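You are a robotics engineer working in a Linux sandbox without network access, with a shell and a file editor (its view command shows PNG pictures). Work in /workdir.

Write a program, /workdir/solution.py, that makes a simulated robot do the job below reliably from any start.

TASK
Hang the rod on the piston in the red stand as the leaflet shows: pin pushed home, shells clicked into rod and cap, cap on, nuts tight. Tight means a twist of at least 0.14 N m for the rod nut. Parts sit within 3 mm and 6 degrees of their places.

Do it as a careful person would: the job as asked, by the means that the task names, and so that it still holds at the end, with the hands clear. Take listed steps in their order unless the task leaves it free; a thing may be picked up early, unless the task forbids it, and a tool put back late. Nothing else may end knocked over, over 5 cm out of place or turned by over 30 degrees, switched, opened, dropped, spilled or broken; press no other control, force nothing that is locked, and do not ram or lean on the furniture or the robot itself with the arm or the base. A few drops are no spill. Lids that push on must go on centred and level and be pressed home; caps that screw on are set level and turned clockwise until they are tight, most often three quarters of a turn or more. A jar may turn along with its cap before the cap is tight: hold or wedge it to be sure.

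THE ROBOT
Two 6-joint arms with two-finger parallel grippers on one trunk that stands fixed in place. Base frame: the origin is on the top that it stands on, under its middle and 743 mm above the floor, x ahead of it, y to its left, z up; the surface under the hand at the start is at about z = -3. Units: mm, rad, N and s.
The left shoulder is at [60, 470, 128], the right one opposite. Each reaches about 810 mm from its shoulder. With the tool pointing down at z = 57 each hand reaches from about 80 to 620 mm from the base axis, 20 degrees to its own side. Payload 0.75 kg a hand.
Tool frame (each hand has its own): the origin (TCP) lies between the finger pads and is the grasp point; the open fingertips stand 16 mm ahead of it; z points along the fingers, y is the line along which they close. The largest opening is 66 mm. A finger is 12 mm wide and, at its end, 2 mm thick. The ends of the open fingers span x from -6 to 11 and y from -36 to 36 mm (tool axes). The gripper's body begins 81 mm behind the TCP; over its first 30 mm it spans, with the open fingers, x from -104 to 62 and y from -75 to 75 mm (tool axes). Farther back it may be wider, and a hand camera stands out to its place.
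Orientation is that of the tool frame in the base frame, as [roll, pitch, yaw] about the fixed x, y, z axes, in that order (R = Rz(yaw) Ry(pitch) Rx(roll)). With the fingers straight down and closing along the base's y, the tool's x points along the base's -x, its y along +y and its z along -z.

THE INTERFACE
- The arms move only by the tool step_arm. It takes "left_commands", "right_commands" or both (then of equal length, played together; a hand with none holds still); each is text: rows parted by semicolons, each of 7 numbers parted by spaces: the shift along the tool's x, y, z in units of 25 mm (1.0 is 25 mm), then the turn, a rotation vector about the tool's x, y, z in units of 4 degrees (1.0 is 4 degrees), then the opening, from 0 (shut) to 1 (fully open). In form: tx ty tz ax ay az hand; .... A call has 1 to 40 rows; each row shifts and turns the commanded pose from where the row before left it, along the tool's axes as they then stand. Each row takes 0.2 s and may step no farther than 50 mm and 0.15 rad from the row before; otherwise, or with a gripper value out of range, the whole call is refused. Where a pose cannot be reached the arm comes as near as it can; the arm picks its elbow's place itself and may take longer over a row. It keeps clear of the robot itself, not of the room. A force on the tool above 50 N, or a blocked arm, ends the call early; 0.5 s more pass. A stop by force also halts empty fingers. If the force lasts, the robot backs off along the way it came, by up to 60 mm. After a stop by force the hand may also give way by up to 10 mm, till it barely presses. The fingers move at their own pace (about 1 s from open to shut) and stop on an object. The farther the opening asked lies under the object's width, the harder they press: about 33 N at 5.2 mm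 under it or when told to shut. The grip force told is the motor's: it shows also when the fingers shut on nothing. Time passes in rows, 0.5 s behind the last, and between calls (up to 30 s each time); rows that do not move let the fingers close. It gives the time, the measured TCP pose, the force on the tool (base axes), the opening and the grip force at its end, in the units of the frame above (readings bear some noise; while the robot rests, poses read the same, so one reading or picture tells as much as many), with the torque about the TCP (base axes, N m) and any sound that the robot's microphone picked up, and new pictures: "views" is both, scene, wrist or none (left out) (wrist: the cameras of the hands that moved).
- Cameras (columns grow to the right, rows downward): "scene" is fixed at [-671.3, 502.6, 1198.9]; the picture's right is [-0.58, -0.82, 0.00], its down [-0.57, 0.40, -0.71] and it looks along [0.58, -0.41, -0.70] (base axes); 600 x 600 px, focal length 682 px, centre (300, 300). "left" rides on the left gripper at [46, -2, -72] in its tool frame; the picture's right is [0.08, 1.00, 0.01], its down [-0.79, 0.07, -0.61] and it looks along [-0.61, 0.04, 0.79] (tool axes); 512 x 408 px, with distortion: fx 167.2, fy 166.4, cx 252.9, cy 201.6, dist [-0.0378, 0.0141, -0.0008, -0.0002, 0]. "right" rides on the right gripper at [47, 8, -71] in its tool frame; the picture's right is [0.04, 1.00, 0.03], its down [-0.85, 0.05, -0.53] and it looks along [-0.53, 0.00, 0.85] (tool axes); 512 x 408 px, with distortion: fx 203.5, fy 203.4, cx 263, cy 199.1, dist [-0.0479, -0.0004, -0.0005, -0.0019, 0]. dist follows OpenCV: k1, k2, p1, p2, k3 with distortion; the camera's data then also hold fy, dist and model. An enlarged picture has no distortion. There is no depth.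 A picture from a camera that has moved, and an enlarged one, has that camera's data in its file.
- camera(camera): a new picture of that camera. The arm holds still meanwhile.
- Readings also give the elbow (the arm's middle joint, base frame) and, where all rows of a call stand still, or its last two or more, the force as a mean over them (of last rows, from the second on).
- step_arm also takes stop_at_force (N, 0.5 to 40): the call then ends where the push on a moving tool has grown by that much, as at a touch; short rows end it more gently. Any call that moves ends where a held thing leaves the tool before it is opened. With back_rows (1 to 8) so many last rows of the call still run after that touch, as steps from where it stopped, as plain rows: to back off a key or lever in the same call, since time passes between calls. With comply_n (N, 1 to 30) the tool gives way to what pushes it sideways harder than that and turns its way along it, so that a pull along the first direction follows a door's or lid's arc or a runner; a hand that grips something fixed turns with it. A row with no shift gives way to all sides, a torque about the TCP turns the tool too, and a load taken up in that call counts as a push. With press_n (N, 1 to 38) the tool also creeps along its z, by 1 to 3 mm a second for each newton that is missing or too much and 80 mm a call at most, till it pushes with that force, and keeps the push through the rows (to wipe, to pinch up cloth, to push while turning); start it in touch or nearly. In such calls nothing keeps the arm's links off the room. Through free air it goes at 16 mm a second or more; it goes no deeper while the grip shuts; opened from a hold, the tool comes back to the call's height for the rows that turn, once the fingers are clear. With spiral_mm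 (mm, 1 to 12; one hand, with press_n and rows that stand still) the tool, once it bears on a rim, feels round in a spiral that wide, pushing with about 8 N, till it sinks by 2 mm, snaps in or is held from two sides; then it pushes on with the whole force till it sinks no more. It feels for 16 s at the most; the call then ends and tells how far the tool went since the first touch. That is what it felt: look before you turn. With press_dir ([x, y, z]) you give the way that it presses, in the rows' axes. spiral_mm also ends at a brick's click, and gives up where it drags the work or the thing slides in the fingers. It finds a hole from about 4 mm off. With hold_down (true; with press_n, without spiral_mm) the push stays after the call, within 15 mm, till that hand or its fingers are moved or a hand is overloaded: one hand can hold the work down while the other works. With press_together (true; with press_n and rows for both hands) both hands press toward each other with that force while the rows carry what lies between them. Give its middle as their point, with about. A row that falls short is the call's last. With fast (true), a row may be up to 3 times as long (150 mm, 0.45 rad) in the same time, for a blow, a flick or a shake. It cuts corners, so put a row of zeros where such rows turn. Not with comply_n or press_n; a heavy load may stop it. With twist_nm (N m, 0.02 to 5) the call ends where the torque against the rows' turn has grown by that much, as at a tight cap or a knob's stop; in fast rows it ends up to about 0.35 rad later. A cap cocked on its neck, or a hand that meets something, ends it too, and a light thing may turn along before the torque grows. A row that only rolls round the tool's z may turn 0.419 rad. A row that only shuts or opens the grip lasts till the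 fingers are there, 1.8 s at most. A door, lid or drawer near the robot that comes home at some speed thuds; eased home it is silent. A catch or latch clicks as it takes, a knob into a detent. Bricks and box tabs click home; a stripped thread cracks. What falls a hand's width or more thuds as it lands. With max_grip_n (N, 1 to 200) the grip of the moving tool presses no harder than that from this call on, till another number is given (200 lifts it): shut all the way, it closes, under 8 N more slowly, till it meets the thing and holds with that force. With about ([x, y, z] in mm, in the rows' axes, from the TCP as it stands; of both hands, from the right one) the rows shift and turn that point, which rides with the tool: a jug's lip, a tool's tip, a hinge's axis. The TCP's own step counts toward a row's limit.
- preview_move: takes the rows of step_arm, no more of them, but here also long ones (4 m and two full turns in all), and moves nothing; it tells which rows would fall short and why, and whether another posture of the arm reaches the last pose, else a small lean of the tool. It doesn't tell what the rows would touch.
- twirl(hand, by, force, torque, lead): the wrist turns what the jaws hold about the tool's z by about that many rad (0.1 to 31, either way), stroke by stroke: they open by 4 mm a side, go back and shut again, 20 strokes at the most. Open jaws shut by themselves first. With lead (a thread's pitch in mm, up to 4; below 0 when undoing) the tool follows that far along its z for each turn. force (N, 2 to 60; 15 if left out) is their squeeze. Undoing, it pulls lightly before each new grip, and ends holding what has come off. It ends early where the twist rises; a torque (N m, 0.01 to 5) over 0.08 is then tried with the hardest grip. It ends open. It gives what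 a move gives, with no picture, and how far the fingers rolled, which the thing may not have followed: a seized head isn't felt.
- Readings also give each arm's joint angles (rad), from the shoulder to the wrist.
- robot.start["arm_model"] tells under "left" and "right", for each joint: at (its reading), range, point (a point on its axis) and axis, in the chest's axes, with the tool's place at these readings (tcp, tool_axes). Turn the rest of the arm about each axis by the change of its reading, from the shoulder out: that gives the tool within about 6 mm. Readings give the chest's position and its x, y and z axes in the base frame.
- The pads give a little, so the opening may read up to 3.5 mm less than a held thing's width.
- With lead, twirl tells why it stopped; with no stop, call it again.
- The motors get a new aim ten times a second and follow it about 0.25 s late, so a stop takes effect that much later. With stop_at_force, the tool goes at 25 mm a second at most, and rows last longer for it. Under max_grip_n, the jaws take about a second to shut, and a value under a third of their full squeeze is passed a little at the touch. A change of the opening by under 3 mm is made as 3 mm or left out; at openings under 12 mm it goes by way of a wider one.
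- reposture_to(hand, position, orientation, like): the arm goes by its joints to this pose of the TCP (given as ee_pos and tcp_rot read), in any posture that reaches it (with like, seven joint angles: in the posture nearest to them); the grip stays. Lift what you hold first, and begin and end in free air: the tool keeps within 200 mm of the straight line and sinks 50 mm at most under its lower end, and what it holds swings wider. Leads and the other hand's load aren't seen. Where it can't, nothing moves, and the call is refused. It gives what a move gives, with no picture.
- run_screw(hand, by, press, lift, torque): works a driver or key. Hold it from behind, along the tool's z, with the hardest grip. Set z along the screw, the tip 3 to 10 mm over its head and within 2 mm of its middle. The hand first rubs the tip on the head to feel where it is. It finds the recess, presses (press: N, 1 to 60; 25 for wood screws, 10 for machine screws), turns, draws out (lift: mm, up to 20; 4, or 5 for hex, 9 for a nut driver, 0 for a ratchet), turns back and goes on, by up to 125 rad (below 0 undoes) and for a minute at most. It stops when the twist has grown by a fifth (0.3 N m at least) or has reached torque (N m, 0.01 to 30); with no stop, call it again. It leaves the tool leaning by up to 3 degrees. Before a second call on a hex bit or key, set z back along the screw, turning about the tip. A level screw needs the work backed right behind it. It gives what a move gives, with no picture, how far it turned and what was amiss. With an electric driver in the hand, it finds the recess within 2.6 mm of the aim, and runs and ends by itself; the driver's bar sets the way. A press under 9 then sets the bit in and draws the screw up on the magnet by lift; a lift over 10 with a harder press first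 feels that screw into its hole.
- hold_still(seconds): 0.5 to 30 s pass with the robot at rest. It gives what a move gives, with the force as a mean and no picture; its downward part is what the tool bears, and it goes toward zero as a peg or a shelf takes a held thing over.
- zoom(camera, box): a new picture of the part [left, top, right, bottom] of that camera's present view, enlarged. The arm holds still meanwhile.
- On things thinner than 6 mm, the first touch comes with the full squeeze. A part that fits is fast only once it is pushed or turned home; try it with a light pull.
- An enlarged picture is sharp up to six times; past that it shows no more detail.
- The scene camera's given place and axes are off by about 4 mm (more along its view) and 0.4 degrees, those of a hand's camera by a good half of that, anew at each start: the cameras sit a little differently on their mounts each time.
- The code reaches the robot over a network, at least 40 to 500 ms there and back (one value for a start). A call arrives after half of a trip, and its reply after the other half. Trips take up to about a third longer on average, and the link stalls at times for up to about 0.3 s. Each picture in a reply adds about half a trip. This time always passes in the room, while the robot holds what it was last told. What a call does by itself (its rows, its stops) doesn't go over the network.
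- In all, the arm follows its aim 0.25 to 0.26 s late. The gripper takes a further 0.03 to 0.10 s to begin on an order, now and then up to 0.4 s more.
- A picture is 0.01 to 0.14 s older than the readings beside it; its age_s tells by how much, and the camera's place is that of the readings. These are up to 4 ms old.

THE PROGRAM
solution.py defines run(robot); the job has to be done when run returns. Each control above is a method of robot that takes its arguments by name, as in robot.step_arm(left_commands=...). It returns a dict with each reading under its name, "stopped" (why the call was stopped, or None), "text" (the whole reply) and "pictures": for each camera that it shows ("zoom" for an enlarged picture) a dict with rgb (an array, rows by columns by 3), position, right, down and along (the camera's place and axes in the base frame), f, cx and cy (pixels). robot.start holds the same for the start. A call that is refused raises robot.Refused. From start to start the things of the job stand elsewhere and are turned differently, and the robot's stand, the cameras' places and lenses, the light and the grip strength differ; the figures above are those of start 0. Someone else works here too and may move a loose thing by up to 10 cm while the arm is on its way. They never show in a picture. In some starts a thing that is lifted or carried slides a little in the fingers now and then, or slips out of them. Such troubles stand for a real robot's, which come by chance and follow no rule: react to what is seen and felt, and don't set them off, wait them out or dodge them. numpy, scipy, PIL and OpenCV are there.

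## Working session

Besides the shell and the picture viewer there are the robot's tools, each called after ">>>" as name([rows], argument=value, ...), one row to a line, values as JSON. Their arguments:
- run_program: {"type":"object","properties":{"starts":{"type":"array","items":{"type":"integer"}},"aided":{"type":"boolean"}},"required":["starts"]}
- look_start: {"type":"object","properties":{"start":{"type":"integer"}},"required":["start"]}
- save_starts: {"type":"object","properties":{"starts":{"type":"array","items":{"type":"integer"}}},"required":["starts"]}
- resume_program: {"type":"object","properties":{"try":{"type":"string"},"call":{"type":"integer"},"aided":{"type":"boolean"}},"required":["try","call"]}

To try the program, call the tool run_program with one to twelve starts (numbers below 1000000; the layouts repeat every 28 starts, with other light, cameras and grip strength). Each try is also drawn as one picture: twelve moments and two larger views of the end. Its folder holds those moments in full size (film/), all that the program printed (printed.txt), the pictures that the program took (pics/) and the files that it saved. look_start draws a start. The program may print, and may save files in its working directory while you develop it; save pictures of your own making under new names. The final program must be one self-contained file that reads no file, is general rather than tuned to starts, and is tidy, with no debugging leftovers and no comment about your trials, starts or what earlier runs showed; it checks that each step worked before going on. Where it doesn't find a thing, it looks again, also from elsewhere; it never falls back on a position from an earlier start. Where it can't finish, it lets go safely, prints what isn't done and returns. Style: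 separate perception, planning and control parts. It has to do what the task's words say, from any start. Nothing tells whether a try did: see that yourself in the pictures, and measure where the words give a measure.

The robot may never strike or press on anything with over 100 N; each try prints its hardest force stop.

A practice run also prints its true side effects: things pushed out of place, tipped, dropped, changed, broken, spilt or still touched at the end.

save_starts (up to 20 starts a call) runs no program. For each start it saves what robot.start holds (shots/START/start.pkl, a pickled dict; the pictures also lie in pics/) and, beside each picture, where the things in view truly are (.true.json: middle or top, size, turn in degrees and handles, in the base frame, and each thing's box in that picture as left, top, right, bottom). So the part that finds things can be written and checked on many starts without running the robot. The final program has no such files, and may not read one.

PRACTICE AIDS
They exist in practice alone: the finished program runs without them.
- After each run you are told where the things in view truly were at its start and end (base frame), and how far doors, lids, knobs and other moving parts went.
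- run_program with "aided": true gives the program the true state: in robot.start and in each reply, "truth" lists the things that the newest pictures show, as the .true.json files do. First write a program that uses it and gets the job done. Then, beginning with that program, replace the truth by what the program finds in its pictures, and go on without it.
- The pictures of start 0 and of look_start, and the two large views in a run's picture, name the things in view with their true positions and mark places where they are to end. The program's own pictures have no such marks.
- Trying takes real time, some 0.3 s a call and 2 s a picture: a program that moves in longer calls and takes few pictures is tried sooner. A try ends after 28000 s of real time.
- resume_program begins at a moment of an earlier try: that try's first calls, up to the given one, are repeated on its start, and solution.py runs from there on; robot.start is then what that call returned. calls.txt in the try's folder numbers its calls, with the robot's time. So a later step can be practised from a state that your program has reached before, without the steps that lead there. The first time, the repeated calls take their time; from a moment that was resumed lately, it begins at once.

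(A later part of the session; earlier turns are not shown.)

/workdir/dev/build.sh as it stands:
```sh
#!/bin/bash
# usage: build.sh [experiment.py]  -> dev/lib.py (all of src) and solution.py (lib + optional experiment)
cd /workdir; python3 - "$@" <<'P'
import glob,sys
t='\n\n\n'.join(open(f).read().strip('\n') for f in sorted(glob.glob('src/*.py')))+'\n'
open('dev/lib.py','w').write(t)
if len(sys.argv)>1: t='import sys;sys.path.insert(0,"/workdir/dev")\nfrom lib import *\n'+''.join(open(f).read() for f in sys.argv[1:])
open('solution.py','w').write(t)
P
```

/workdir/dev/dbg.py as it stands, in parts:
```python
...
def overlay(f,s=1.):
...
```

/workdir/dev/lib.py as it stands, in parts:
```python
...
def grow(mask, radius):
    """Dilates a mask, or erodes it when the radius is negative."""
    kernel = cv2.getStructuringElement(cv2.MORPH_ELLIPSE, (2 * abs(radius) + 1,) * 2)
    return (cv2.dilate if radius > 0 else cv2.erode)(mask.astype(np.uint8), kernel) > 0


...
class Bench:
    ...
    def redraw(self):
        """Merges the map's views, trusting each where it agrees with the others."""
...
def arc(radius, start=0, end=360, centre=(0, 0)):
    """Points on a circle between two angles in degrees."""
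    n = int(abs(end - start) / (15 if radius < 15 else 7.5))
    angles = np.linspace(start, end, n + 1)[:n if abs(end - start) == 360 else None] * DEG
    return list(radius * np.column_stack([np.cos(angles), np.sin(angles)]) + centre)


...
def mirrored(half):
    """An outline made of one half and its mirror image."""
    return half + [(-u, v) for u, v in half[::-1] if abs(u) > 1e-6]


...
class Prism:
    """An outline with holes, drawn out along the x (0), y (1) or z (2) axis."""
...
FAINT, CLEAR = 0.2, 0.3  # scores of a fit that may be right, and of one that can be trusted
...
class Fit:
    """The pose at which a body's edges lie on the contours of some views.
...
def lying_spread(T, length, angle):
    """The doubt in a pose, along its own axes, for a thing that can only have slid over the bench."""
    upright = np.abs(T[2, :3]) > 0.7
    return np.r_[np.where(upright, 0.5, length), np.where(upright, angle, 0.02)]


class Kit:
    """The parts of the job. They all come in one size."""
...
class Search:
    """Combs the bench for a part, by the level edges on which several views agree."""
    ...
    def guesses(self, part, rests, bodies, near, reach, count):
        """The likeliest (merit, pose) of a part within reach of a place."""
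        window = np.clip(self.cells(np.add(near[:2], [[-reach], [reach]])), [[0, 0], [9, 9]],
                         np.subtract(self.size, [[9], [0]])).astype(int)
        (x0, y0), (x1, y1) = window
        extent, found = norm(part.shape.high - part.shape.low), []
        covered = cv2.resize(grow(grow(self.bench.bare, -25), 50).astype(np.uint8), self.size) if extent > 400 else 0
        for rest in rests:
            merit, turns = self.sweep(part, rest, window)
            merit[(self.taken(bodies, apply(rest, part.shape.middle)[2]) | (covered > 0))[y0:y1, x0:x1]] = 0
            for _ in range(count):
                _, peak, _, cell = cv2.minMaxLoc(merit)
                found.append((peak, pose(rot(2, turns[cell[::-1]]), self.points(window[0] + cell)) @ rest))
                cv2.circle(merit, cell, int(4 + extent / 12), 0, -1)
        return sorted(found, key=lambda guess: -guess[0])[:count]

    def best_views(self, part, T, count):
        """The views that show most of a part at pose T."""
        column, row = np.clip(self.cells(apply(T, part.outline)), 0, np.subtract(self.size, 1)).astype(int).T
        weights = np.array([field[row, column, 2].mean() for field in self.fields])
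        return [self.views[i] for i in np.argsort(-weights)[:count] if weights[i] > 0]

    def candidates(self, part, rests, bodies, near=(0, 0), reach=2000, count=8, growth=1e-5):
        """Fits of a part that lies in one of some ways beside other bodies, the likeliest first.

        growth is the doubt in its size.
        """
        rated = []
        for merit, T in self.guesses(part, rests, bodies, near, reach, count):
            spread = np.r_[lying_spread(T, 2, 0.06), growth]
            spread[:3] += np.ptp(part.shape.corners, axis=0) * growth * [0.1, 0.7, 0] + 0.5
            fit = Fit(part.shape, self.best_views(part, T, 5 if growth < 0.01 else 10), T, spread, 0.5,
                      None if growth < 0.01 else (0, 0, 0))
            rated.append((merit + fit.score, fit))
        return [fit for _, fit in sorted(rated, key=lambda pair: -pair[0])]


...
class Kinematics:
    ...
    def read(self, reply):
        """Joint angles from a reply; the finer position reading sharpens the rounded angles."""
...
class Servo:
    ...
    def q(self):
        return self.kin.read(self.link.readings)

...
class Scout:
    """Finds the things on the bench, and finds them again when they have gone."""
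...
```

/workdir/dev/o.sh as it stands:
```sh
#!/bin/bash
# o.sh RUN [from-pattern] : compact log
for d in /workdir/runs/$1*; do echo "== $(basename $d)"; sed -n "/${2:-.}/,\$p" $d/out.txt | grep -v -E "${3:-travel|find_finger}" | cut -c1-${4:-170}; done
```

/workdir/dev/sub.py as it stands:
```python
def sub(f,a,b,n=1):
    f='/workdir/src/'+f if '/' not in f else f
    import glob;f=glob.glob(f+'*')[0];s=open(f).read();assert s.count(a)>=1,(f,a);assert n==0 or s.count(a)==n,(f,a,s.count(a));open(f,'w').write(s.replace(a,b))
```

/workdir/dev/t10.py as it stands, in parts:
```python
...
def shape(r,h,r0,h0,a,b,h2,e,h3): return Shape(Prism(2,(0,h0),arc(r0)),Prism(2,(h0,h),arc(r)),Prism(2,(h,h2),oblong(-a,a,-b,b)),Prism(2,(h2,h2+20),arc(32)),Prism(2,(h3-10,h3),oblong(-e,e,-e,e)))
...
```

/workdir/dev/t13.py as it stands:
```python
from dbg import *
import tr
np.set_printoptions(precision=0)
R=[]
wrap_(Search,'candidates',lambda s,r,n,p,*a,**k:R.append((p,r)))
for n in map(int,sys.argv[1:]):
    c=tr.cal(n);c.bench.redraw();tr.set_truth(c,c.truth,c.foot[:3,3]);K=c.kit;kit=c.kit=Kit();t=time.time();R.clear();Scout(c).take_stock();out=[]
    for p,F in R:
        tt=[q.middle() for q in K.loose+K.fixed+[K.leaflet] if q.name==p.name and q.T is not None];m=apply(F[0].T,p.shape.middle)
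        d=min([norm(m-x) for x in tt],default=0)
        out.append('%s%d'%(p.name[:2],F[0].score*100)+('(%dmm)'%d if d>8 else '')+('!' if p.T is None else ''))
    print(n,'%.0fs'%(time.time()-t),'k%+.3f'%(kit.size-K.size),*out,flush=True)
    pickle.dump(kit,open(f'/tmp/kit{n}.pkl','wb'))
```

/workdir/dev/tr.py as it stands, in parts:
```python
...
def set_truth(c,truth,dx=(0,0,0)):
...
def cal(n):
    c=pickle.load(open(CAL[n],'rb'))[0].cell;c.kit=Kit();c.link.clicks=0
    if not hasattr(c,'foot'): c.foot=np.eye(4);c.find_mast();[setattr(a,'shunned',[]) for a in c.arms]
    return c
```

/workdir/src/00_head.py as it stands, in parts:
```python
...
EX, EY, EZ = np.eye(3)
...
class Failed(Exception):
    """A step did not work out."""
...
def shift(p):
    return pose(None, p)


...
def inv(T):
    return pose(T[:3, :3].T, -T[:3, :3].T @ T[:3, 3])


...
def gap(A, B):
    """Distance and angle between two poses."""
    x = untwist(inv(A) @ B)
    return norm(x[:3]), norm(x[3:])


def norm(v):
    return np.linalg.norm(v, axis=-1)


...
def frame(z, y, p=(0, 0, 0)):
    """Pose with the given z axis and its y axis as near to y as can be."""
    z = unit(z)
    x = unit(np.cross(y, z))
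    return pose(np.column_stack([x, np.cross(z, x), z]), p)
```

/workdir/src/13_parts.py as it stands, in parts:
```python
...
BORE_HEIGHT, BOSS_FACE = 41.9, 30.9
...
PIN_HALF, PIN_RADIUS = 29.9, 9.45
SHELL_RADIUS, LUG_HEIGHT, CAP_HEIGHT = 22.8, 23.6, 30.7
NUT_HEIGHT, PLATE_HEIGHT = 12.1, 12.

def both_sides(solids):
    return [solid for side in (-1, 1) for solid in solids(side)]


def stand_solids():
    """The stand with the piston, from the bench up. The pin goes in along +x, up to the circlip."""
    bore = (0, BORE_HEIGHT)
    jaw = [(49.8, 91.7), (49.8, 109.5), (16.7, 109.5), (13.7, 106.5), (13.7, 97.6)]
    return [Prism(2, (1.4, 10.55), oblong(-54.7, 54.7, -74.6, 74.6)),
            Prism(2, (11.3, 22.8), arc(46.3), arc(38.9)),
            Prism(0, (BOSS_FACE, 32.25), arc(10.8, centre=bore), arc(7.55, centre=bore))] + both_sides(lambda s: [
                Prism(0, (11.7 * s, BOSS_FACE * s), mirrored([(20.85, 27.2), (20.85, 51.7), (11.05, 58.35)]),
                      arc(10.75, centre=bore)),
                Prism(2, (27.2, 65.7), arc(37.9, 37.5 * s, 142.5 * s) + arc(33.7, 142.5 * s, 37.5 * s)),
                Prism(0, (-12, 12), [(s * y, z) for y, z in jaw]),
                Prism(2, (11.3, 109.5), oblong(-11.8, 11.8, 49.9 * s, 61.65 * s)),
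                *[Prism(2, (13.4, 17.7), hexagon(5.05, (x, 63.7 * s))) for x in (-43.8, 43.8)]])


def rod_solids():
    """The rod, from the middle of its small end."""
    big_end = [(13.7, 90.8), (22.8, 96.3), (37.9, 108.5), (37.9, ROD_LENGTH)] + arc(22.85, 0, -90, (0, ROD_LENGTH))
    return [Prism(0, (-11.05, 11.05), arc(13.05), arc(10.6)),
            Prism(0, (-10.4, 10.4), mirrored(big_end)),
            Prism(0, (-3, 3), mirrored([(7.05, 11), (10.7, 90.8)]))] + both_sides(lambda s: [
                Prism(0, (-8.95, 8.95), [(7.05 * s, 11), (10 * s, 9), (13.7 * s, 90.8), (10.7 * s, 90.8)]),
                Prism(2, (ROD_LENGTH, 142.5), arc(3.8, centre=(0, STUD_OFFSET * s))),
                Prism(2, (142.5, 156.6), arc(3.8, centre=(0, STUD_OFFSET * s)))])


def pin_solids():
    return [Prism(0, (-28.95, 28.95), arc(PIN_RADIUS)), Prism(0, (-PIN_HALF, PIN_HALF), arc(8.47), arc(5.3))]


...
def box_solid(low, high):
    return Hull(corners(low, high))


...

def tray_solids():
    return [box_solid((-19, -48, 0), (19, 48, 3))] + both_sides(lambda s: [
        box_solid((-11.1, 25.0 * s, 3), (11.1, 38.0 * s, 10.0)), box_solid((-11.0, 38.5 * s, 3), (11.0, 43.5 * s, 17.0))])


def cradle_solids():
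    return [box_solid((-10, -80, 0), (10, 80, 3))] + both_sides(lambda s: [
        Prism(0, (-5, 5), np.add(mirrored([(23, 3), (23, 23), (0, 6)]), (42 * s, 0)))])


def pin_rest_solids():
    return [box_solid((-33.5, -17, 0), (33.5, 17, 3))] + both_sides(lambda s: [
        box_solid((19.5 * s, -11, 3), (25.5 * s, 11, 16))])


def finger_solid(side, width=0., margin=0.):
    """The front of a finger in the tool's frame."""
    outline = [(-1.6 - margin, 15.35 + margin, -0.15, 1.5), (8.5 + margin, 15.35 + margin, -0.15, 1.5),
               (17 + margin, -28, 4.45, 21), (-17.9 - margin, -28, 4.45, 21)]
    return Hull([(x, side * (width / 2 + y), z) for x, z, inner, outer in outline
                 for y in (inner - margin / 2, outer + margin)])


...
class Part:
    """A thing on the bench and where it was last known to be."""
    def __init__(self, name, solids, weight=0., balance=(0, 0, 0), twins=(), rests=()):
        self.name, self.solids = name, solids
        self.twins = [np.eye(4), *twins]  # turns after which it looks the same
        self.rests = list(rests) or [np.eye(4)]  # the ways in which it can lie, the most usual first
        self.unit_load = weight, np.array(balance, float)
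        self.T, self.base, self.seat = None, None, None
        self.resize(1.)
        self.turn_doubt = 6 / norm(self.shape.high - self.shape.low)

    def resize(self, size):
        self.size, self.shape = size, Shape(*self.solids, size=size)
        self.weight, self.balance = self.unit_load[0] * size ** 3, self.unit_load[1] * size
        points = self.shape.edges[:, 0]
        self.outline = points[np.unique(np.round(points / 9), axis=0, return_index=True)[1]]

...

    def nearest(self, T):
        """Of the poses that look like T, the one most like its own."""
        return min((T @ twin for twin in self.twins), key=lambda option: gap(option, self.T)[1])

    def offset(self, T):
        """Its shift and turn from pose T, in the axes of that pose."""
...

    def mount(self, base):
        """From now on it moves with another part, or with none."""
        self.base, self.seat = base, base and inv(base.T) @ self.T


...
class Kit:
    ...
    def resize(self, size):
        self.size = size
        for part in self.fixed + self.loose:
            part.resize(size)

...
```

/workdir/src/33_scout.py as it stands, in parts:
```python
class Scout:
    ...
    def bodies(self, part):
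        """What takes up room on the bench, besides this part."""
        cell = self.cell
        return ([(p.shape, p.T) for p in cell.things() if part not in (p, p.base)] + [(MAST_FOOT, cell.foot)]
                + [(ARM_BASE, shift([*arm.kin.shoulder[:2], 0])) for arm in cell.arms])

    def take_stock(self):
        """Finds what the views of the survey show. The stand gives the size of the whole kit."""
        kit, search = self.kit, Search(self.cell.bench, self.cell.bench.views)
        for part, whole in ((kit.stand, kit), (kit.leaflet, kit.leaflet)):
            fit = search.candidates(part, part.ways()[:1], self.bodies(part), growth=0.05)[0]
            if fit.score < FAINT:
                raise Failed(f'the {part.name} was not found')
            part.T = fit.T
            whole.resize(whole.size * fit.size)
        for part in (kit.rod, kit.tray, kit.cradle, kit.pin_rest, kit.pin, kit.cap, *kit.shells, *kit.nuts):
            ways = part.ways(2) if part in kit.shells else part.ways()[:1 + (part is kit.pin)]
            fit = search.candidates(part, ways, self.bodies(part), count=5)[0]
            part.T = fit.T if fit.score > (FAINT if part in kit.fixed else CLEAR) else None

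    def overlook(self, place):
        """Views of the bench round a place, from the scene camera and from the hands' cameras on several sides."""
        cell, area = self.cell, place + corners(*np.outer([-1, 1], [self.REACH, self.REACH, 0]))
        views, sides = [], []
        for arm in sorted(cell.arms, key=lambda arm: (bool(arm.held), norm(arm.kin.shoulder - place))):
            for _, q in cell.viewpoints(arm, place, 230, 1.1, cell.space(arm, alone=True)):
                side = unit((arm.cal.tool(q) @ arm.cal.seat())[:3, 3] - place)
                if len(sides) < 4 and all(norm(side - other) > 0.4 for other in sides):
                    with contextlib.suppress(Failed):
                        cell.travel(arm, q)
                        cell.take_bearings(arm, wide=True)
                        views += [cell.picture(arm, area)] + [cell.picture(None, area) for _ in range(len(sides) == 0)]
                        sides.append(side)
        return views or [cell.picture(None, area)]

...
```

View /workdir/view/a.png

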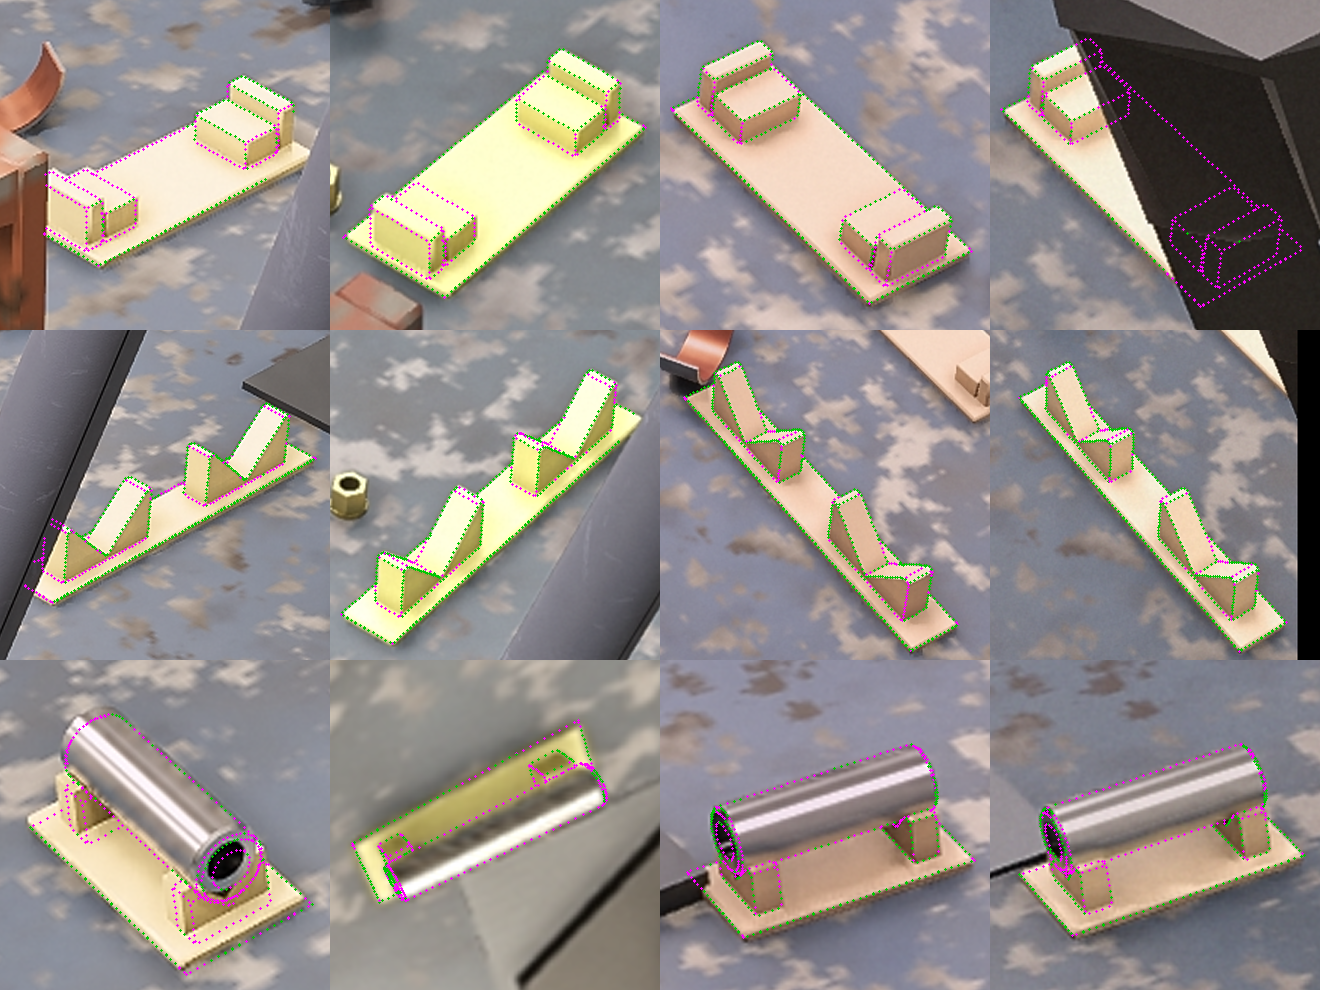

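```bash
cd /workdir/dev && cat > /tmp/p.py <<'E'
from sub import sub
import re
s=open('/workdir/src/13_parts.py').read()
a=s.index('def tray_solids');b=s.index('def finger_solid')
s=s[:a]+'''def tray_solids():
    return [box_solid((-19.9, -48.2, 0), (19.9, 48.2, 2.7))] + both_sides(lambda s: [
        box_solid((-11.6, 24.2 * s, 2.7), (11.6, 38 * s, 13.1)), box_solid((-11.6, 38.8 * s, 2.7), (11.6, 45.6 * s, 18.8))])


def cradle_solids():
    return [box_solid((-12, -80, 0), (12, 80, 2.7))] + both_sides(lambda s: [
        Prism(0, (-6, 6), np.add(mirrored([(24.7, 2.7), (24.7, 27), (21.7, 27), (0, 5.1)]), (42.4 * s, 0)))])


def pin_rest_solids():
    return [box_solid((-35, -18, 0), (35, 18, 2.7))] + both_sides(lambda s: [
        Prism(0, (18 * s, 26 * s), mirrored([(11, 2.7), (11, 16.2), (8, 16.2), (0, 8.2)]))])


'''+s[b:]
open('/workdir/src/13_parts.py','w').write(s)
sub('13','NUT_HEIGHT, PLATE_HEIGHT = 12.1, 12.','NUT_HEIGHT, PITCH = 12.1, 1.25\nPLATE_HEIGHT, PIN_REST_HEIGHT = 12., 21.5')
sub('13','''    """The stand with the piston, from the bench up. The pin goes in along +x, up to the circlip."""
    bore = (0, BORE_HEIGHT)
''','''    """The stand with the piston, from the bench up."""
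''')
sub('13','''            Prism(2, (11.3, 22.8), arc(46.3), arc(38.9)),
            Prism(0, (BOSS_FACE, 32.25), arc(10.8, centre=bore), arc(7.55, centre=bore))] + both_sides''','''            Prism(2, (11.3, 22.8), arc(46.3), arc(38.9))] + both_sides''')
sub('13','arc(10.75, centre=bore)','arc(10.75, centre=(0, BORE_HEIGHT))')
sub('13','''def rod_solids''','''def circlip_solids():
    """The opening in the circlip, in the stand's frame. The pin goes in along +x and stops there."""
    return [Prism(0, (BOSS_FACE + 1.2, BOSS_FACE + 1.35), arc(7.55, centre=(0, BORE_HEIGHT)))]


def rod_solids''')
sub('13','''def pin_solids():
    return [Prism(0, (-28.95, 28.95), arc(PIN_RADIUS)), Prism(0, (-PIN_HALF, PIN_HALF), arc(8.47), arc(5.3))]''','''def pin_solids(height=0.):
    outside, chamfer, inside = (arc(radius, centre=(0, height)) for radius in (PIN_RADIUS, 8.47, 5.3))
    return [Prism(0, (-28.95, 28.95), outside), Prism(0, (-PIN_HALF, PIN_HALF), chamfer, inside)]''')
sub('13','''        self.T, self.base, self.seat = None, None, None
        self.resize(1.)
        self.turn_doubt = 6 / norm(self.shape.high - self.shape.low)
''','''        self.T, self.base, self.seat = None, None, None
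        self.lost = True  # it has to be looked for before it can be used
        self.resize(1.)
''')
sub('13','''        points = self.shape.edges[:, 0]
''','''        self.extent, points = norm(self.shape.high - self.shape.low), self.shape.edges[:, 0]
''')
sub('13','''    def nearest(self, T):
        """Of the poses that look like T, the one most like its own."""
        return min((T @ twin for twin in self.twins), key=lambda option: gap(option, self.T)[1])

''','')
sub('13','''    def mount(self, base):
        """From now on it moves with another part, or with none."""
        self.base, self.seat = base, base and inv(base.T) @ self.T
''','''    def found(self, T, base=None):
        """Notes its pose, and the part with which it moves from now on, if any."""
        self.T, self.lost, self.base, self.seat = T, False, base, base and inv(base.T) @ T
''')
sub('14','''        extent, found = norm(part.shape.high - part.shape.low), []
        covered = cv2.resize(grow(grow(self.bench.bare, -25), 50).astype(np.uint8), self.size) if extent > 400 else 0
''','''        found, covered = [], 0
        if part.extent > 400:
            covered = cv2.resize(grow(grow(self.bench.bare, -25), 50).astype(np.uint8), self.size)
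''')
sub('14','int(4 + extent / 12)','int(4 + part.extent / 12)')
s=open('/workdir/src/33_scout.py').read()
a=s.index('    def take_stock');b=s.index('    def overlook')
s=s[:a]+'''    def size_up(self, search, part, sizes):
        """Finds a large thing whose size is near one of some sizes."""
        fits = []
        for size in sizes:
            part.resize(size)
            fits.append(search.candidates(part, part.ways()[:1], self.bodies(part), count=6, growth=0.05 / len(sizes))[0])
        fit = max(fits, key=lambda fit: fit.score)
        if fit.score < FAINT:
            raise Failed(f'the {part.name} was not found')
        part.resize(fit.shape.size * fit.size)
        part.found(fit.T)

    def take_stock(self):
        """Finds what the views of the survey show. The stand gives the size of the whole kit."""
        kit, search = self.kit, Search(self.cell.bench, self.cell.bench.views)
        self.size_up(search, kit.stand, [1.])
        self.size_up(search, kit.leaflet, [0.96, 1.06])
        kit.resize(kit.stand.size)
        resting_pin = Part('pin on its rest', pin_rest_solids() + pin_solids(PIN_REST_HEIGHT), twins=kit.pin_rest.twins[1:])
        resting_pin.resize(kit.size)
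        for part in (kit.rod, kit.cradle, kit.tray, resting_pin, kit.cap, *kit.shells, *kit.nuts):
            ways = part.ways(2) if part in kit.shells else part.ways()[:1]
            fit = search.candidates(part, ways, self.bodies(part), count=5)[0]
            if fit.score > (FAINT + CLEAR) / 2:
                part.found(fit.T)
                if part is resting_pin:
                    kit.pin_rest.found(fit.T)
                    kit.pin.found(fit.T @ shift(PIN_REST_HEIGHT * kit.size * EZ))

'''+s[b:]
open('/workdir/src/33_scout.py','w').write(s)
sub('dev/t13.py'.replace('dev/','/workdir/dev/'),"if q.name==p.name and","if q.name==p.name.replace('pin on its rest','pin') and")
sub('/workdir/dev/t13.py',"d=min([norm(m-x) for","d=min([norm((m-x)[:2]) for")
sub('/workdir/dev/t13.py',"if d>8","if d>6")
E
PYTHONPATH=. python3 /tmp/p.py && ./build.sh && export OMP_NUM_THREADS=1 OPENBLAS_NUM_THREADS=1 && (python3 t13.py 33 35 41 44 45 49 55 4 15 42 48 > /tmp/a.txt & python3 t13.py 10 28 29 30 31 36 37 39 40 46 50 52 > /tmp/b.txt; wait; cat /tmp/a.txt /tmp/b.txt); ./o.sh 019 . 'travel|find_finger|settle' 110 | grep fit | awk '{print $5,$6,$8}' | tr '\n' ';'
```

```text
33 31s k+0.002 st37 le43(19mm) le40(41mm) ro34 cr51 tr41 pi32 ca48 sh53 sh47 nu35(6mm) nu35
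35 32s k+0.006 st39 le42 le25(12mm) ro44 cr50 tr43 pi39 ca54 sh52 sh37 nu38 nu36
41 33s k-0.002 st43 le58(30mm) le38(47mm) ro42 cr52 tr50 pi29 ca55 sh54 sh37 nu38 nu38
44 31s k+0.001 st41 le66(21mm) le71 ro47 cr52 tr44 pi36 ca51 sh52 sh50 nu40 nu38
45 35s k+0.000 st44 le58(19mm) le58(12mm) ro48 cr53 tr34 pi39 ca45 sh51 sh24(7mm)! nu25(138mm) nu25(434mm)
49 33s k+0.001 st37 le50(7mm) le37(25mm) ro36 cr41 tr42 pi30 ca45 sh42 sh46 nu38(7mm) nu32
55 32s k+0.001 st37 le38(26mm) le38(28mm) ro43 cr54 tr47 pi43 ca42 sh48 sh49 nu47 nu38
4 31s k-0.001 st49 le61 le61 ro44 cr55 tr52 pi37 ca52 sh51 sh49 nu32 nu29
15 34s k-0.001 st39 le44(26mm) le49 ro45 cr42 tr51 pi36 ca56 sh64 sh52 nu38 nu28
42 36s k-0.001 st34 le40(62mm) le42(42mm) ro39 cr48 tr44 pi39 ca45 sh43(6mm) sh40(9mm) nu39(7mm) nu35(7mm)
48 33s k+0.003 st43 le57(27mm) le62(6mm) ro40 cr53 tr47 pi33 ca55 sh50 sh57 nu54 nu49
10 29s k+0.004 st37 le45(19mm) le49 ro44 cr49 tr34 pi33 ca48 sh46 sh44 nu40 nu32
28 32s k+0.004 st37 le58 le30(34mm) ro43 cr45 tr36 pi38 ca40 sh40 sh38 nu43 nu31
29 31s k+0.002 st41 le53(532mm) le44(12mm) ro42 cr49 tr47 pi37 ca44 sh41 sh41 nu39 nu39
30 32s k-0.001 st38 le63 le38(22mm) ro34 cr54 tr46 pi41 ca52 sh51 sh46 nu44 nu39
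31 31s k-0.003 st44 le52(8mm) le29(17mm) ro40 cr53 tr48 pi41 ca48 sh54 sh49 nu41 nu39
36 32s k+0.002 st42 le49(14mm) le52(6mm) ro41 cr52 tr27 pi43 ca43 sh48 sh45 nu39 nu33
37 34s k-0.002 st41 le47 le37(24mm) ro41 cr42 tr13! pi38 ca45 sh57 sh51 nu32 nu36
39 33s k-0.003 st38 le61(744mm) le64(427mm) ro37 cr43 tr39 pi36 ca48 sh44 sh41 nu35 nu35
40 35s k+0.001 st34 le53 le50(17mm) ro42 cr45 tr38 pi37 ca40 sh45 sh39 nu31 nu28
46 34s k+0.003 st38 le41(50mm) le43(34mm) ro46 cr44 tr48 pi50 ca47 sh47 sh43 nu33 nu33
50 34s k+0.002 st38 le56(6mm) le52(13mm) ro42 cr49 tr46 pi42 ca53 sh44 sh45 nu37 nu26
52 34s k+0.002 st40 le58 le33(10mm) ro42 cr52 tr45 pi45 ca48 sh58 sh45 nu38 nu39
drive_pin pin 0.00;sight shell 0.64;sight shell 0.64;align rod 0.53;align shell 0.56;align rod 0.52;align shell 0.53;align rod 0.50;align shell 0.56;set_shell shell 0.61;
```

```bash
cd /workdir/dev && export OMP_NUM_THREADS=1 && cat > t16.py <<'E'
from dbg import *
import tr
rows=[]
for n in (42,46,39,29):
    c=tr.cal(n);c.bench.redraw();tr.set_truth(c,c.truth,c.foot[:3,3]);K=c.kit;kit=c.kit=Kit();s=Search(c.bench,c.bench.views)
    p=kit.leaflet;p.resize(K.leaflet.size)
    G=s.guesses(p,p.ways()[:1],Scout(c).bodies(p),(0,0),2000,6)
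    print(n,[(round(m,2),int(gap(T,K.leaflet.T)[0])) for m,T in G])
    print('  ',[(round(f.score,2),int(f.count),int(gap(f.T,K.leaflet.T)[0])) for f in s.candidates(p,p.ways()[:1],Scout(c).bodies(p),count=6,growth=.025)])
    f=Fit(p.shape,s.best_views(p,K.leaflet.T,10),K.leaflet.T,[2,2,2,.01,.01,.01,.005],.5);print('   true',f.score,f.count,[e.count for e in f.searches])
    v=c.scene;f2=Fit(p.shape,[v],K.leaflet.T,[.1,.1,.1,.001,.001,.001],.5)
    rows.append(cv2.resize(np.hstack([overlay(f2),overlay(f)]),(1500,270),interpolation=cv2.INTER_AREA))
cv2.imwrite('../view/a.png',np.vstack(rows)[...,::-1])
E
python3 t16.py
```

```text
42 [(0.51, 44), (0.42, 563), (0.41, 148), (0.41, 60), (0.34, 447), (0.33, 857)]
   [(np.float64(0.43), 3398, 40), (np.float64(0.42), 3588, 67), (np.float64(0.3), 2919, 149), (np.float64(0.14), 3216, 572), (np.float64(0.1), 3048, 448), (np.float64(0.07), 2648, 855)]
   true 0.5864159899762418 3404.4336329531925 [310, 267, 447, 589, 386, 326, 377, 226, 377, 365]
46 [(0.47, 500), (0.44, 40), (0.4, 709), (0.38, 74), (0.36, 141), (0.34, 770)]
   [(np.float64(0.42), 3339, 37), (np.float64(0.47), 2966, 80), (np.float64(0.33), 3604, 136), (np.float64(0.19), 3358, 504), (np.float64(0.25), 2567, 707), (np.float64(0.19), 2631, 770)]
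   true 0.6132045255692088 3054.1775733781 [255, 338, 157, 363, 373, 272, 333, 393, 358, 465]
39 [(0.46, 4), (0.45, 269), (0.43, 271), (0.42, 521), (0.4, 274), (0.39, 767)]
   [(np.float64(0.56), 3371, 1), (np.float64(0.56), 1422, 269), (np.float64(0.61), 1455, 772), (np.float64(0.39), 1707, 276), (np.float64(0.13), 3860, 523), (np.float64(0.09), 2642, 271)]
   true 0.578253547023864 3366.8383866005565 [247, 348, 402, 255, 351, 352, 273, 577, 346, 493]
29 [(0.51, 4), (0.49, 375), (0.4, 420), (0.4, 95), (0.38, 375), (0.38, 104)]
   [(np.float64(0.53), 3561, 4), (np.float64(0.48), 1064, 424), (np.float64(0.35), 3486, 103), (np.float64(0.32), 3776, 104), (np.float64(0.14), 2549, 374), (np.float64(0.11), 3605, 374)]
   true 0.478965118756879 3502.7029082835725 [523, 576, 353, 671, 351, 399, 361, 358, 297, 214]
```

View /workdir/view/a.png

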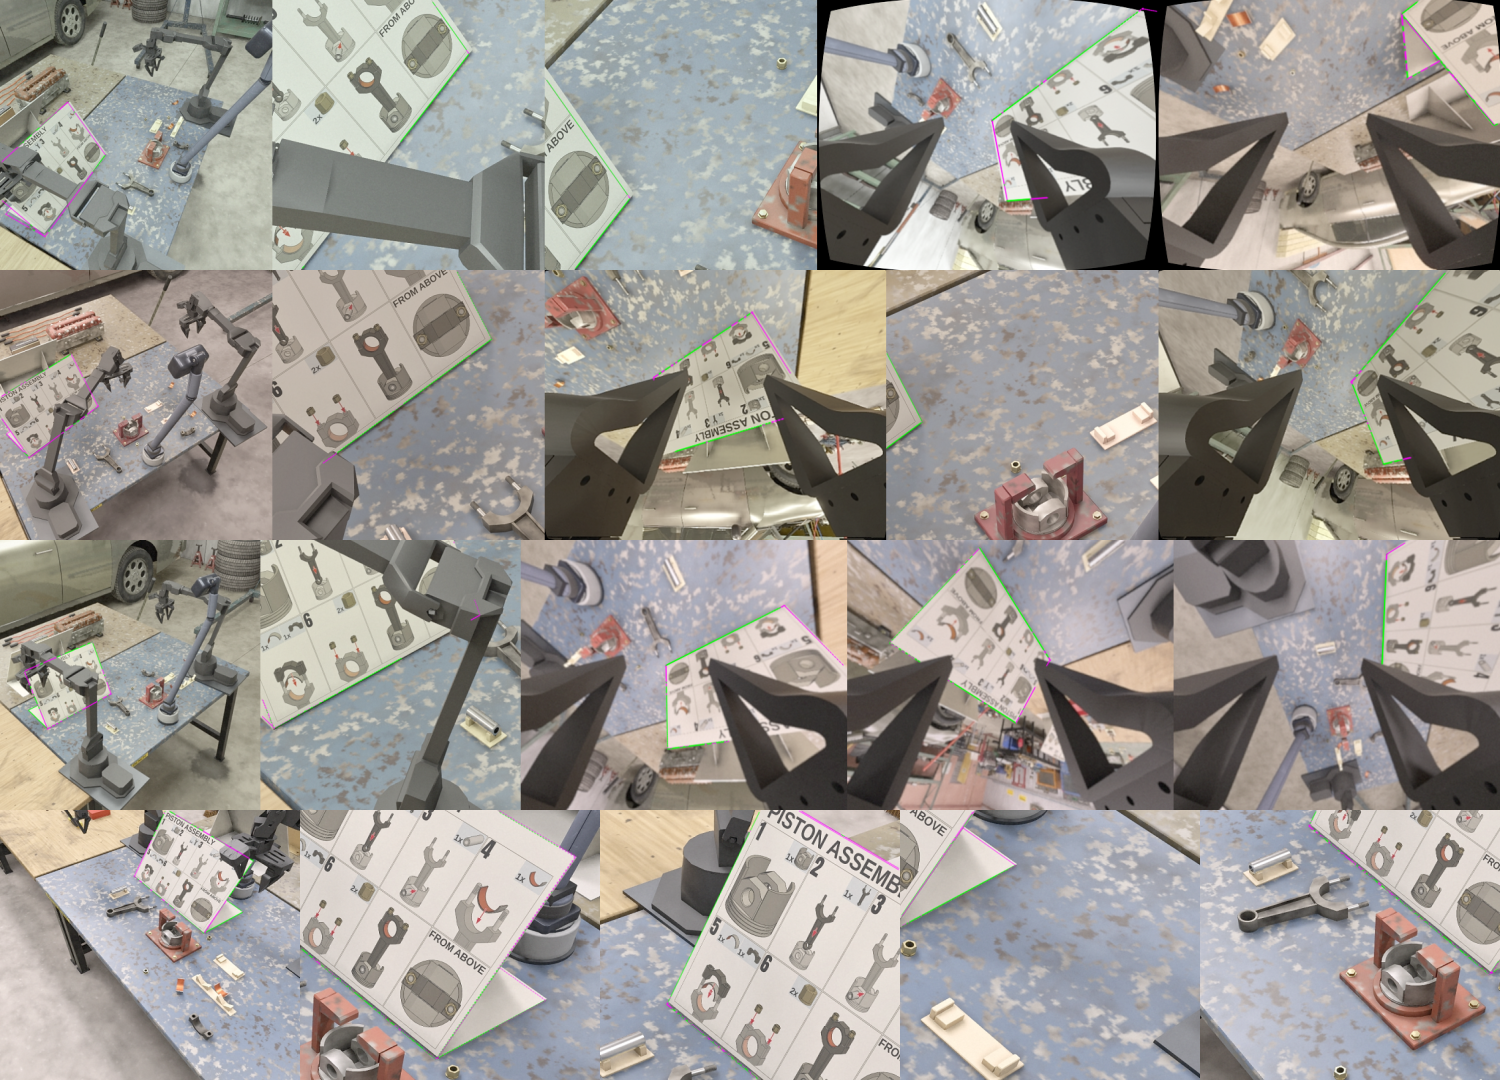

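```bash
cd /workdir/dev && cat > /tmp/p.py <<'E'
from sub import sub
s=open('/workdir/src/33_scout.py').read()
a=s.index('    def size_up');b=s.index('    def take_stock')
s=s[:a]+'''    def size_up(self, search, part, slides):
        """Finds a large thing and its size; it may stand farther along its y than it first seems."""
        def best(fits):
            return max(fits, key=lambda fit: fit.score * np.sqrt(fit.count))

        T = best(search.candidates(part, part.ways()[:1], self.bodies(part), growth=0.05)).T
        views = search.best_views(part, T, 10)
        for doubt, tried in ((1, slides), (0.4, [0])):
            spread = doubt * np.array([3, 0.02 * part.extent, 1, 0.005, 0.005, 0.02, 0.04])
            fit = best(Fit(part.shape, views, T @ shift(y * EY), spread, 0.5, (0, 0, 0)) for y in tried)
            T = fit.T
            part.resize(part.size * fit.size)
        if fit.score < FAINT:
            raise Failed(f'the {part.name} was not found')
        part.found(T)

'''+s[b:]
open('/workdir/src/33_scout.py','w').write(s)
sub('33','kit.stand, [1.])','kit.stand, [0])')
sub('33','[0.96, 1.06])','range(-100, 101, 20))')
sub('14','''            spread = np.r_[lying_spread(T, 2, 0.06), growth]
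            spread[:3] += np.ptp(part.shape.corners, axis=0) * growth * [0.1, 0.7, 0] + 0.5
            fit = Fit(part.shape, self.best_views(part, T, 5 if growth < 0.01 else 10), T, spread, 0.5,
                      None if growth < 0.01 else (0, 0, 0))
''','''            spread = np.r_[np.maximum(lying_spread(T, 2.5, 0.06), np.repeat([1, 0], 3)), growth]
            fit = Fit(part.shape, self.best_views(part, T, 5 + int(part.extent / 100)), T, spread, 0.5)
''')
sub('/workdir/dev/t13.py',"for p,F in R:","out.append('leaf %d/%.2f st %d'%(gap(kit.leaflet.T,K.leaflet.T)[0],kit.leaflet.size-K.leaflet.size,gap(kit.stand.T,K.stand.T)[0]))\n    for p,F in R[-4:]:")
E
PYTHONPATH=. python3 /tmp/p.py && ./build.sh && export OMP_NUM_THREADS=1 OPENBLAS_NUM_THREADS=1 && (python3 t13.py 33 35 41 44 45 49 55 4 15 42 48 > /tmp/a.txt 2>&1 & python3 t13.py 10 28 29 30 31 36 37 39 40 46 50 52 > /tmp/b.txt 2>&1 &) ; sleep 1
```

```text
(no output)
```

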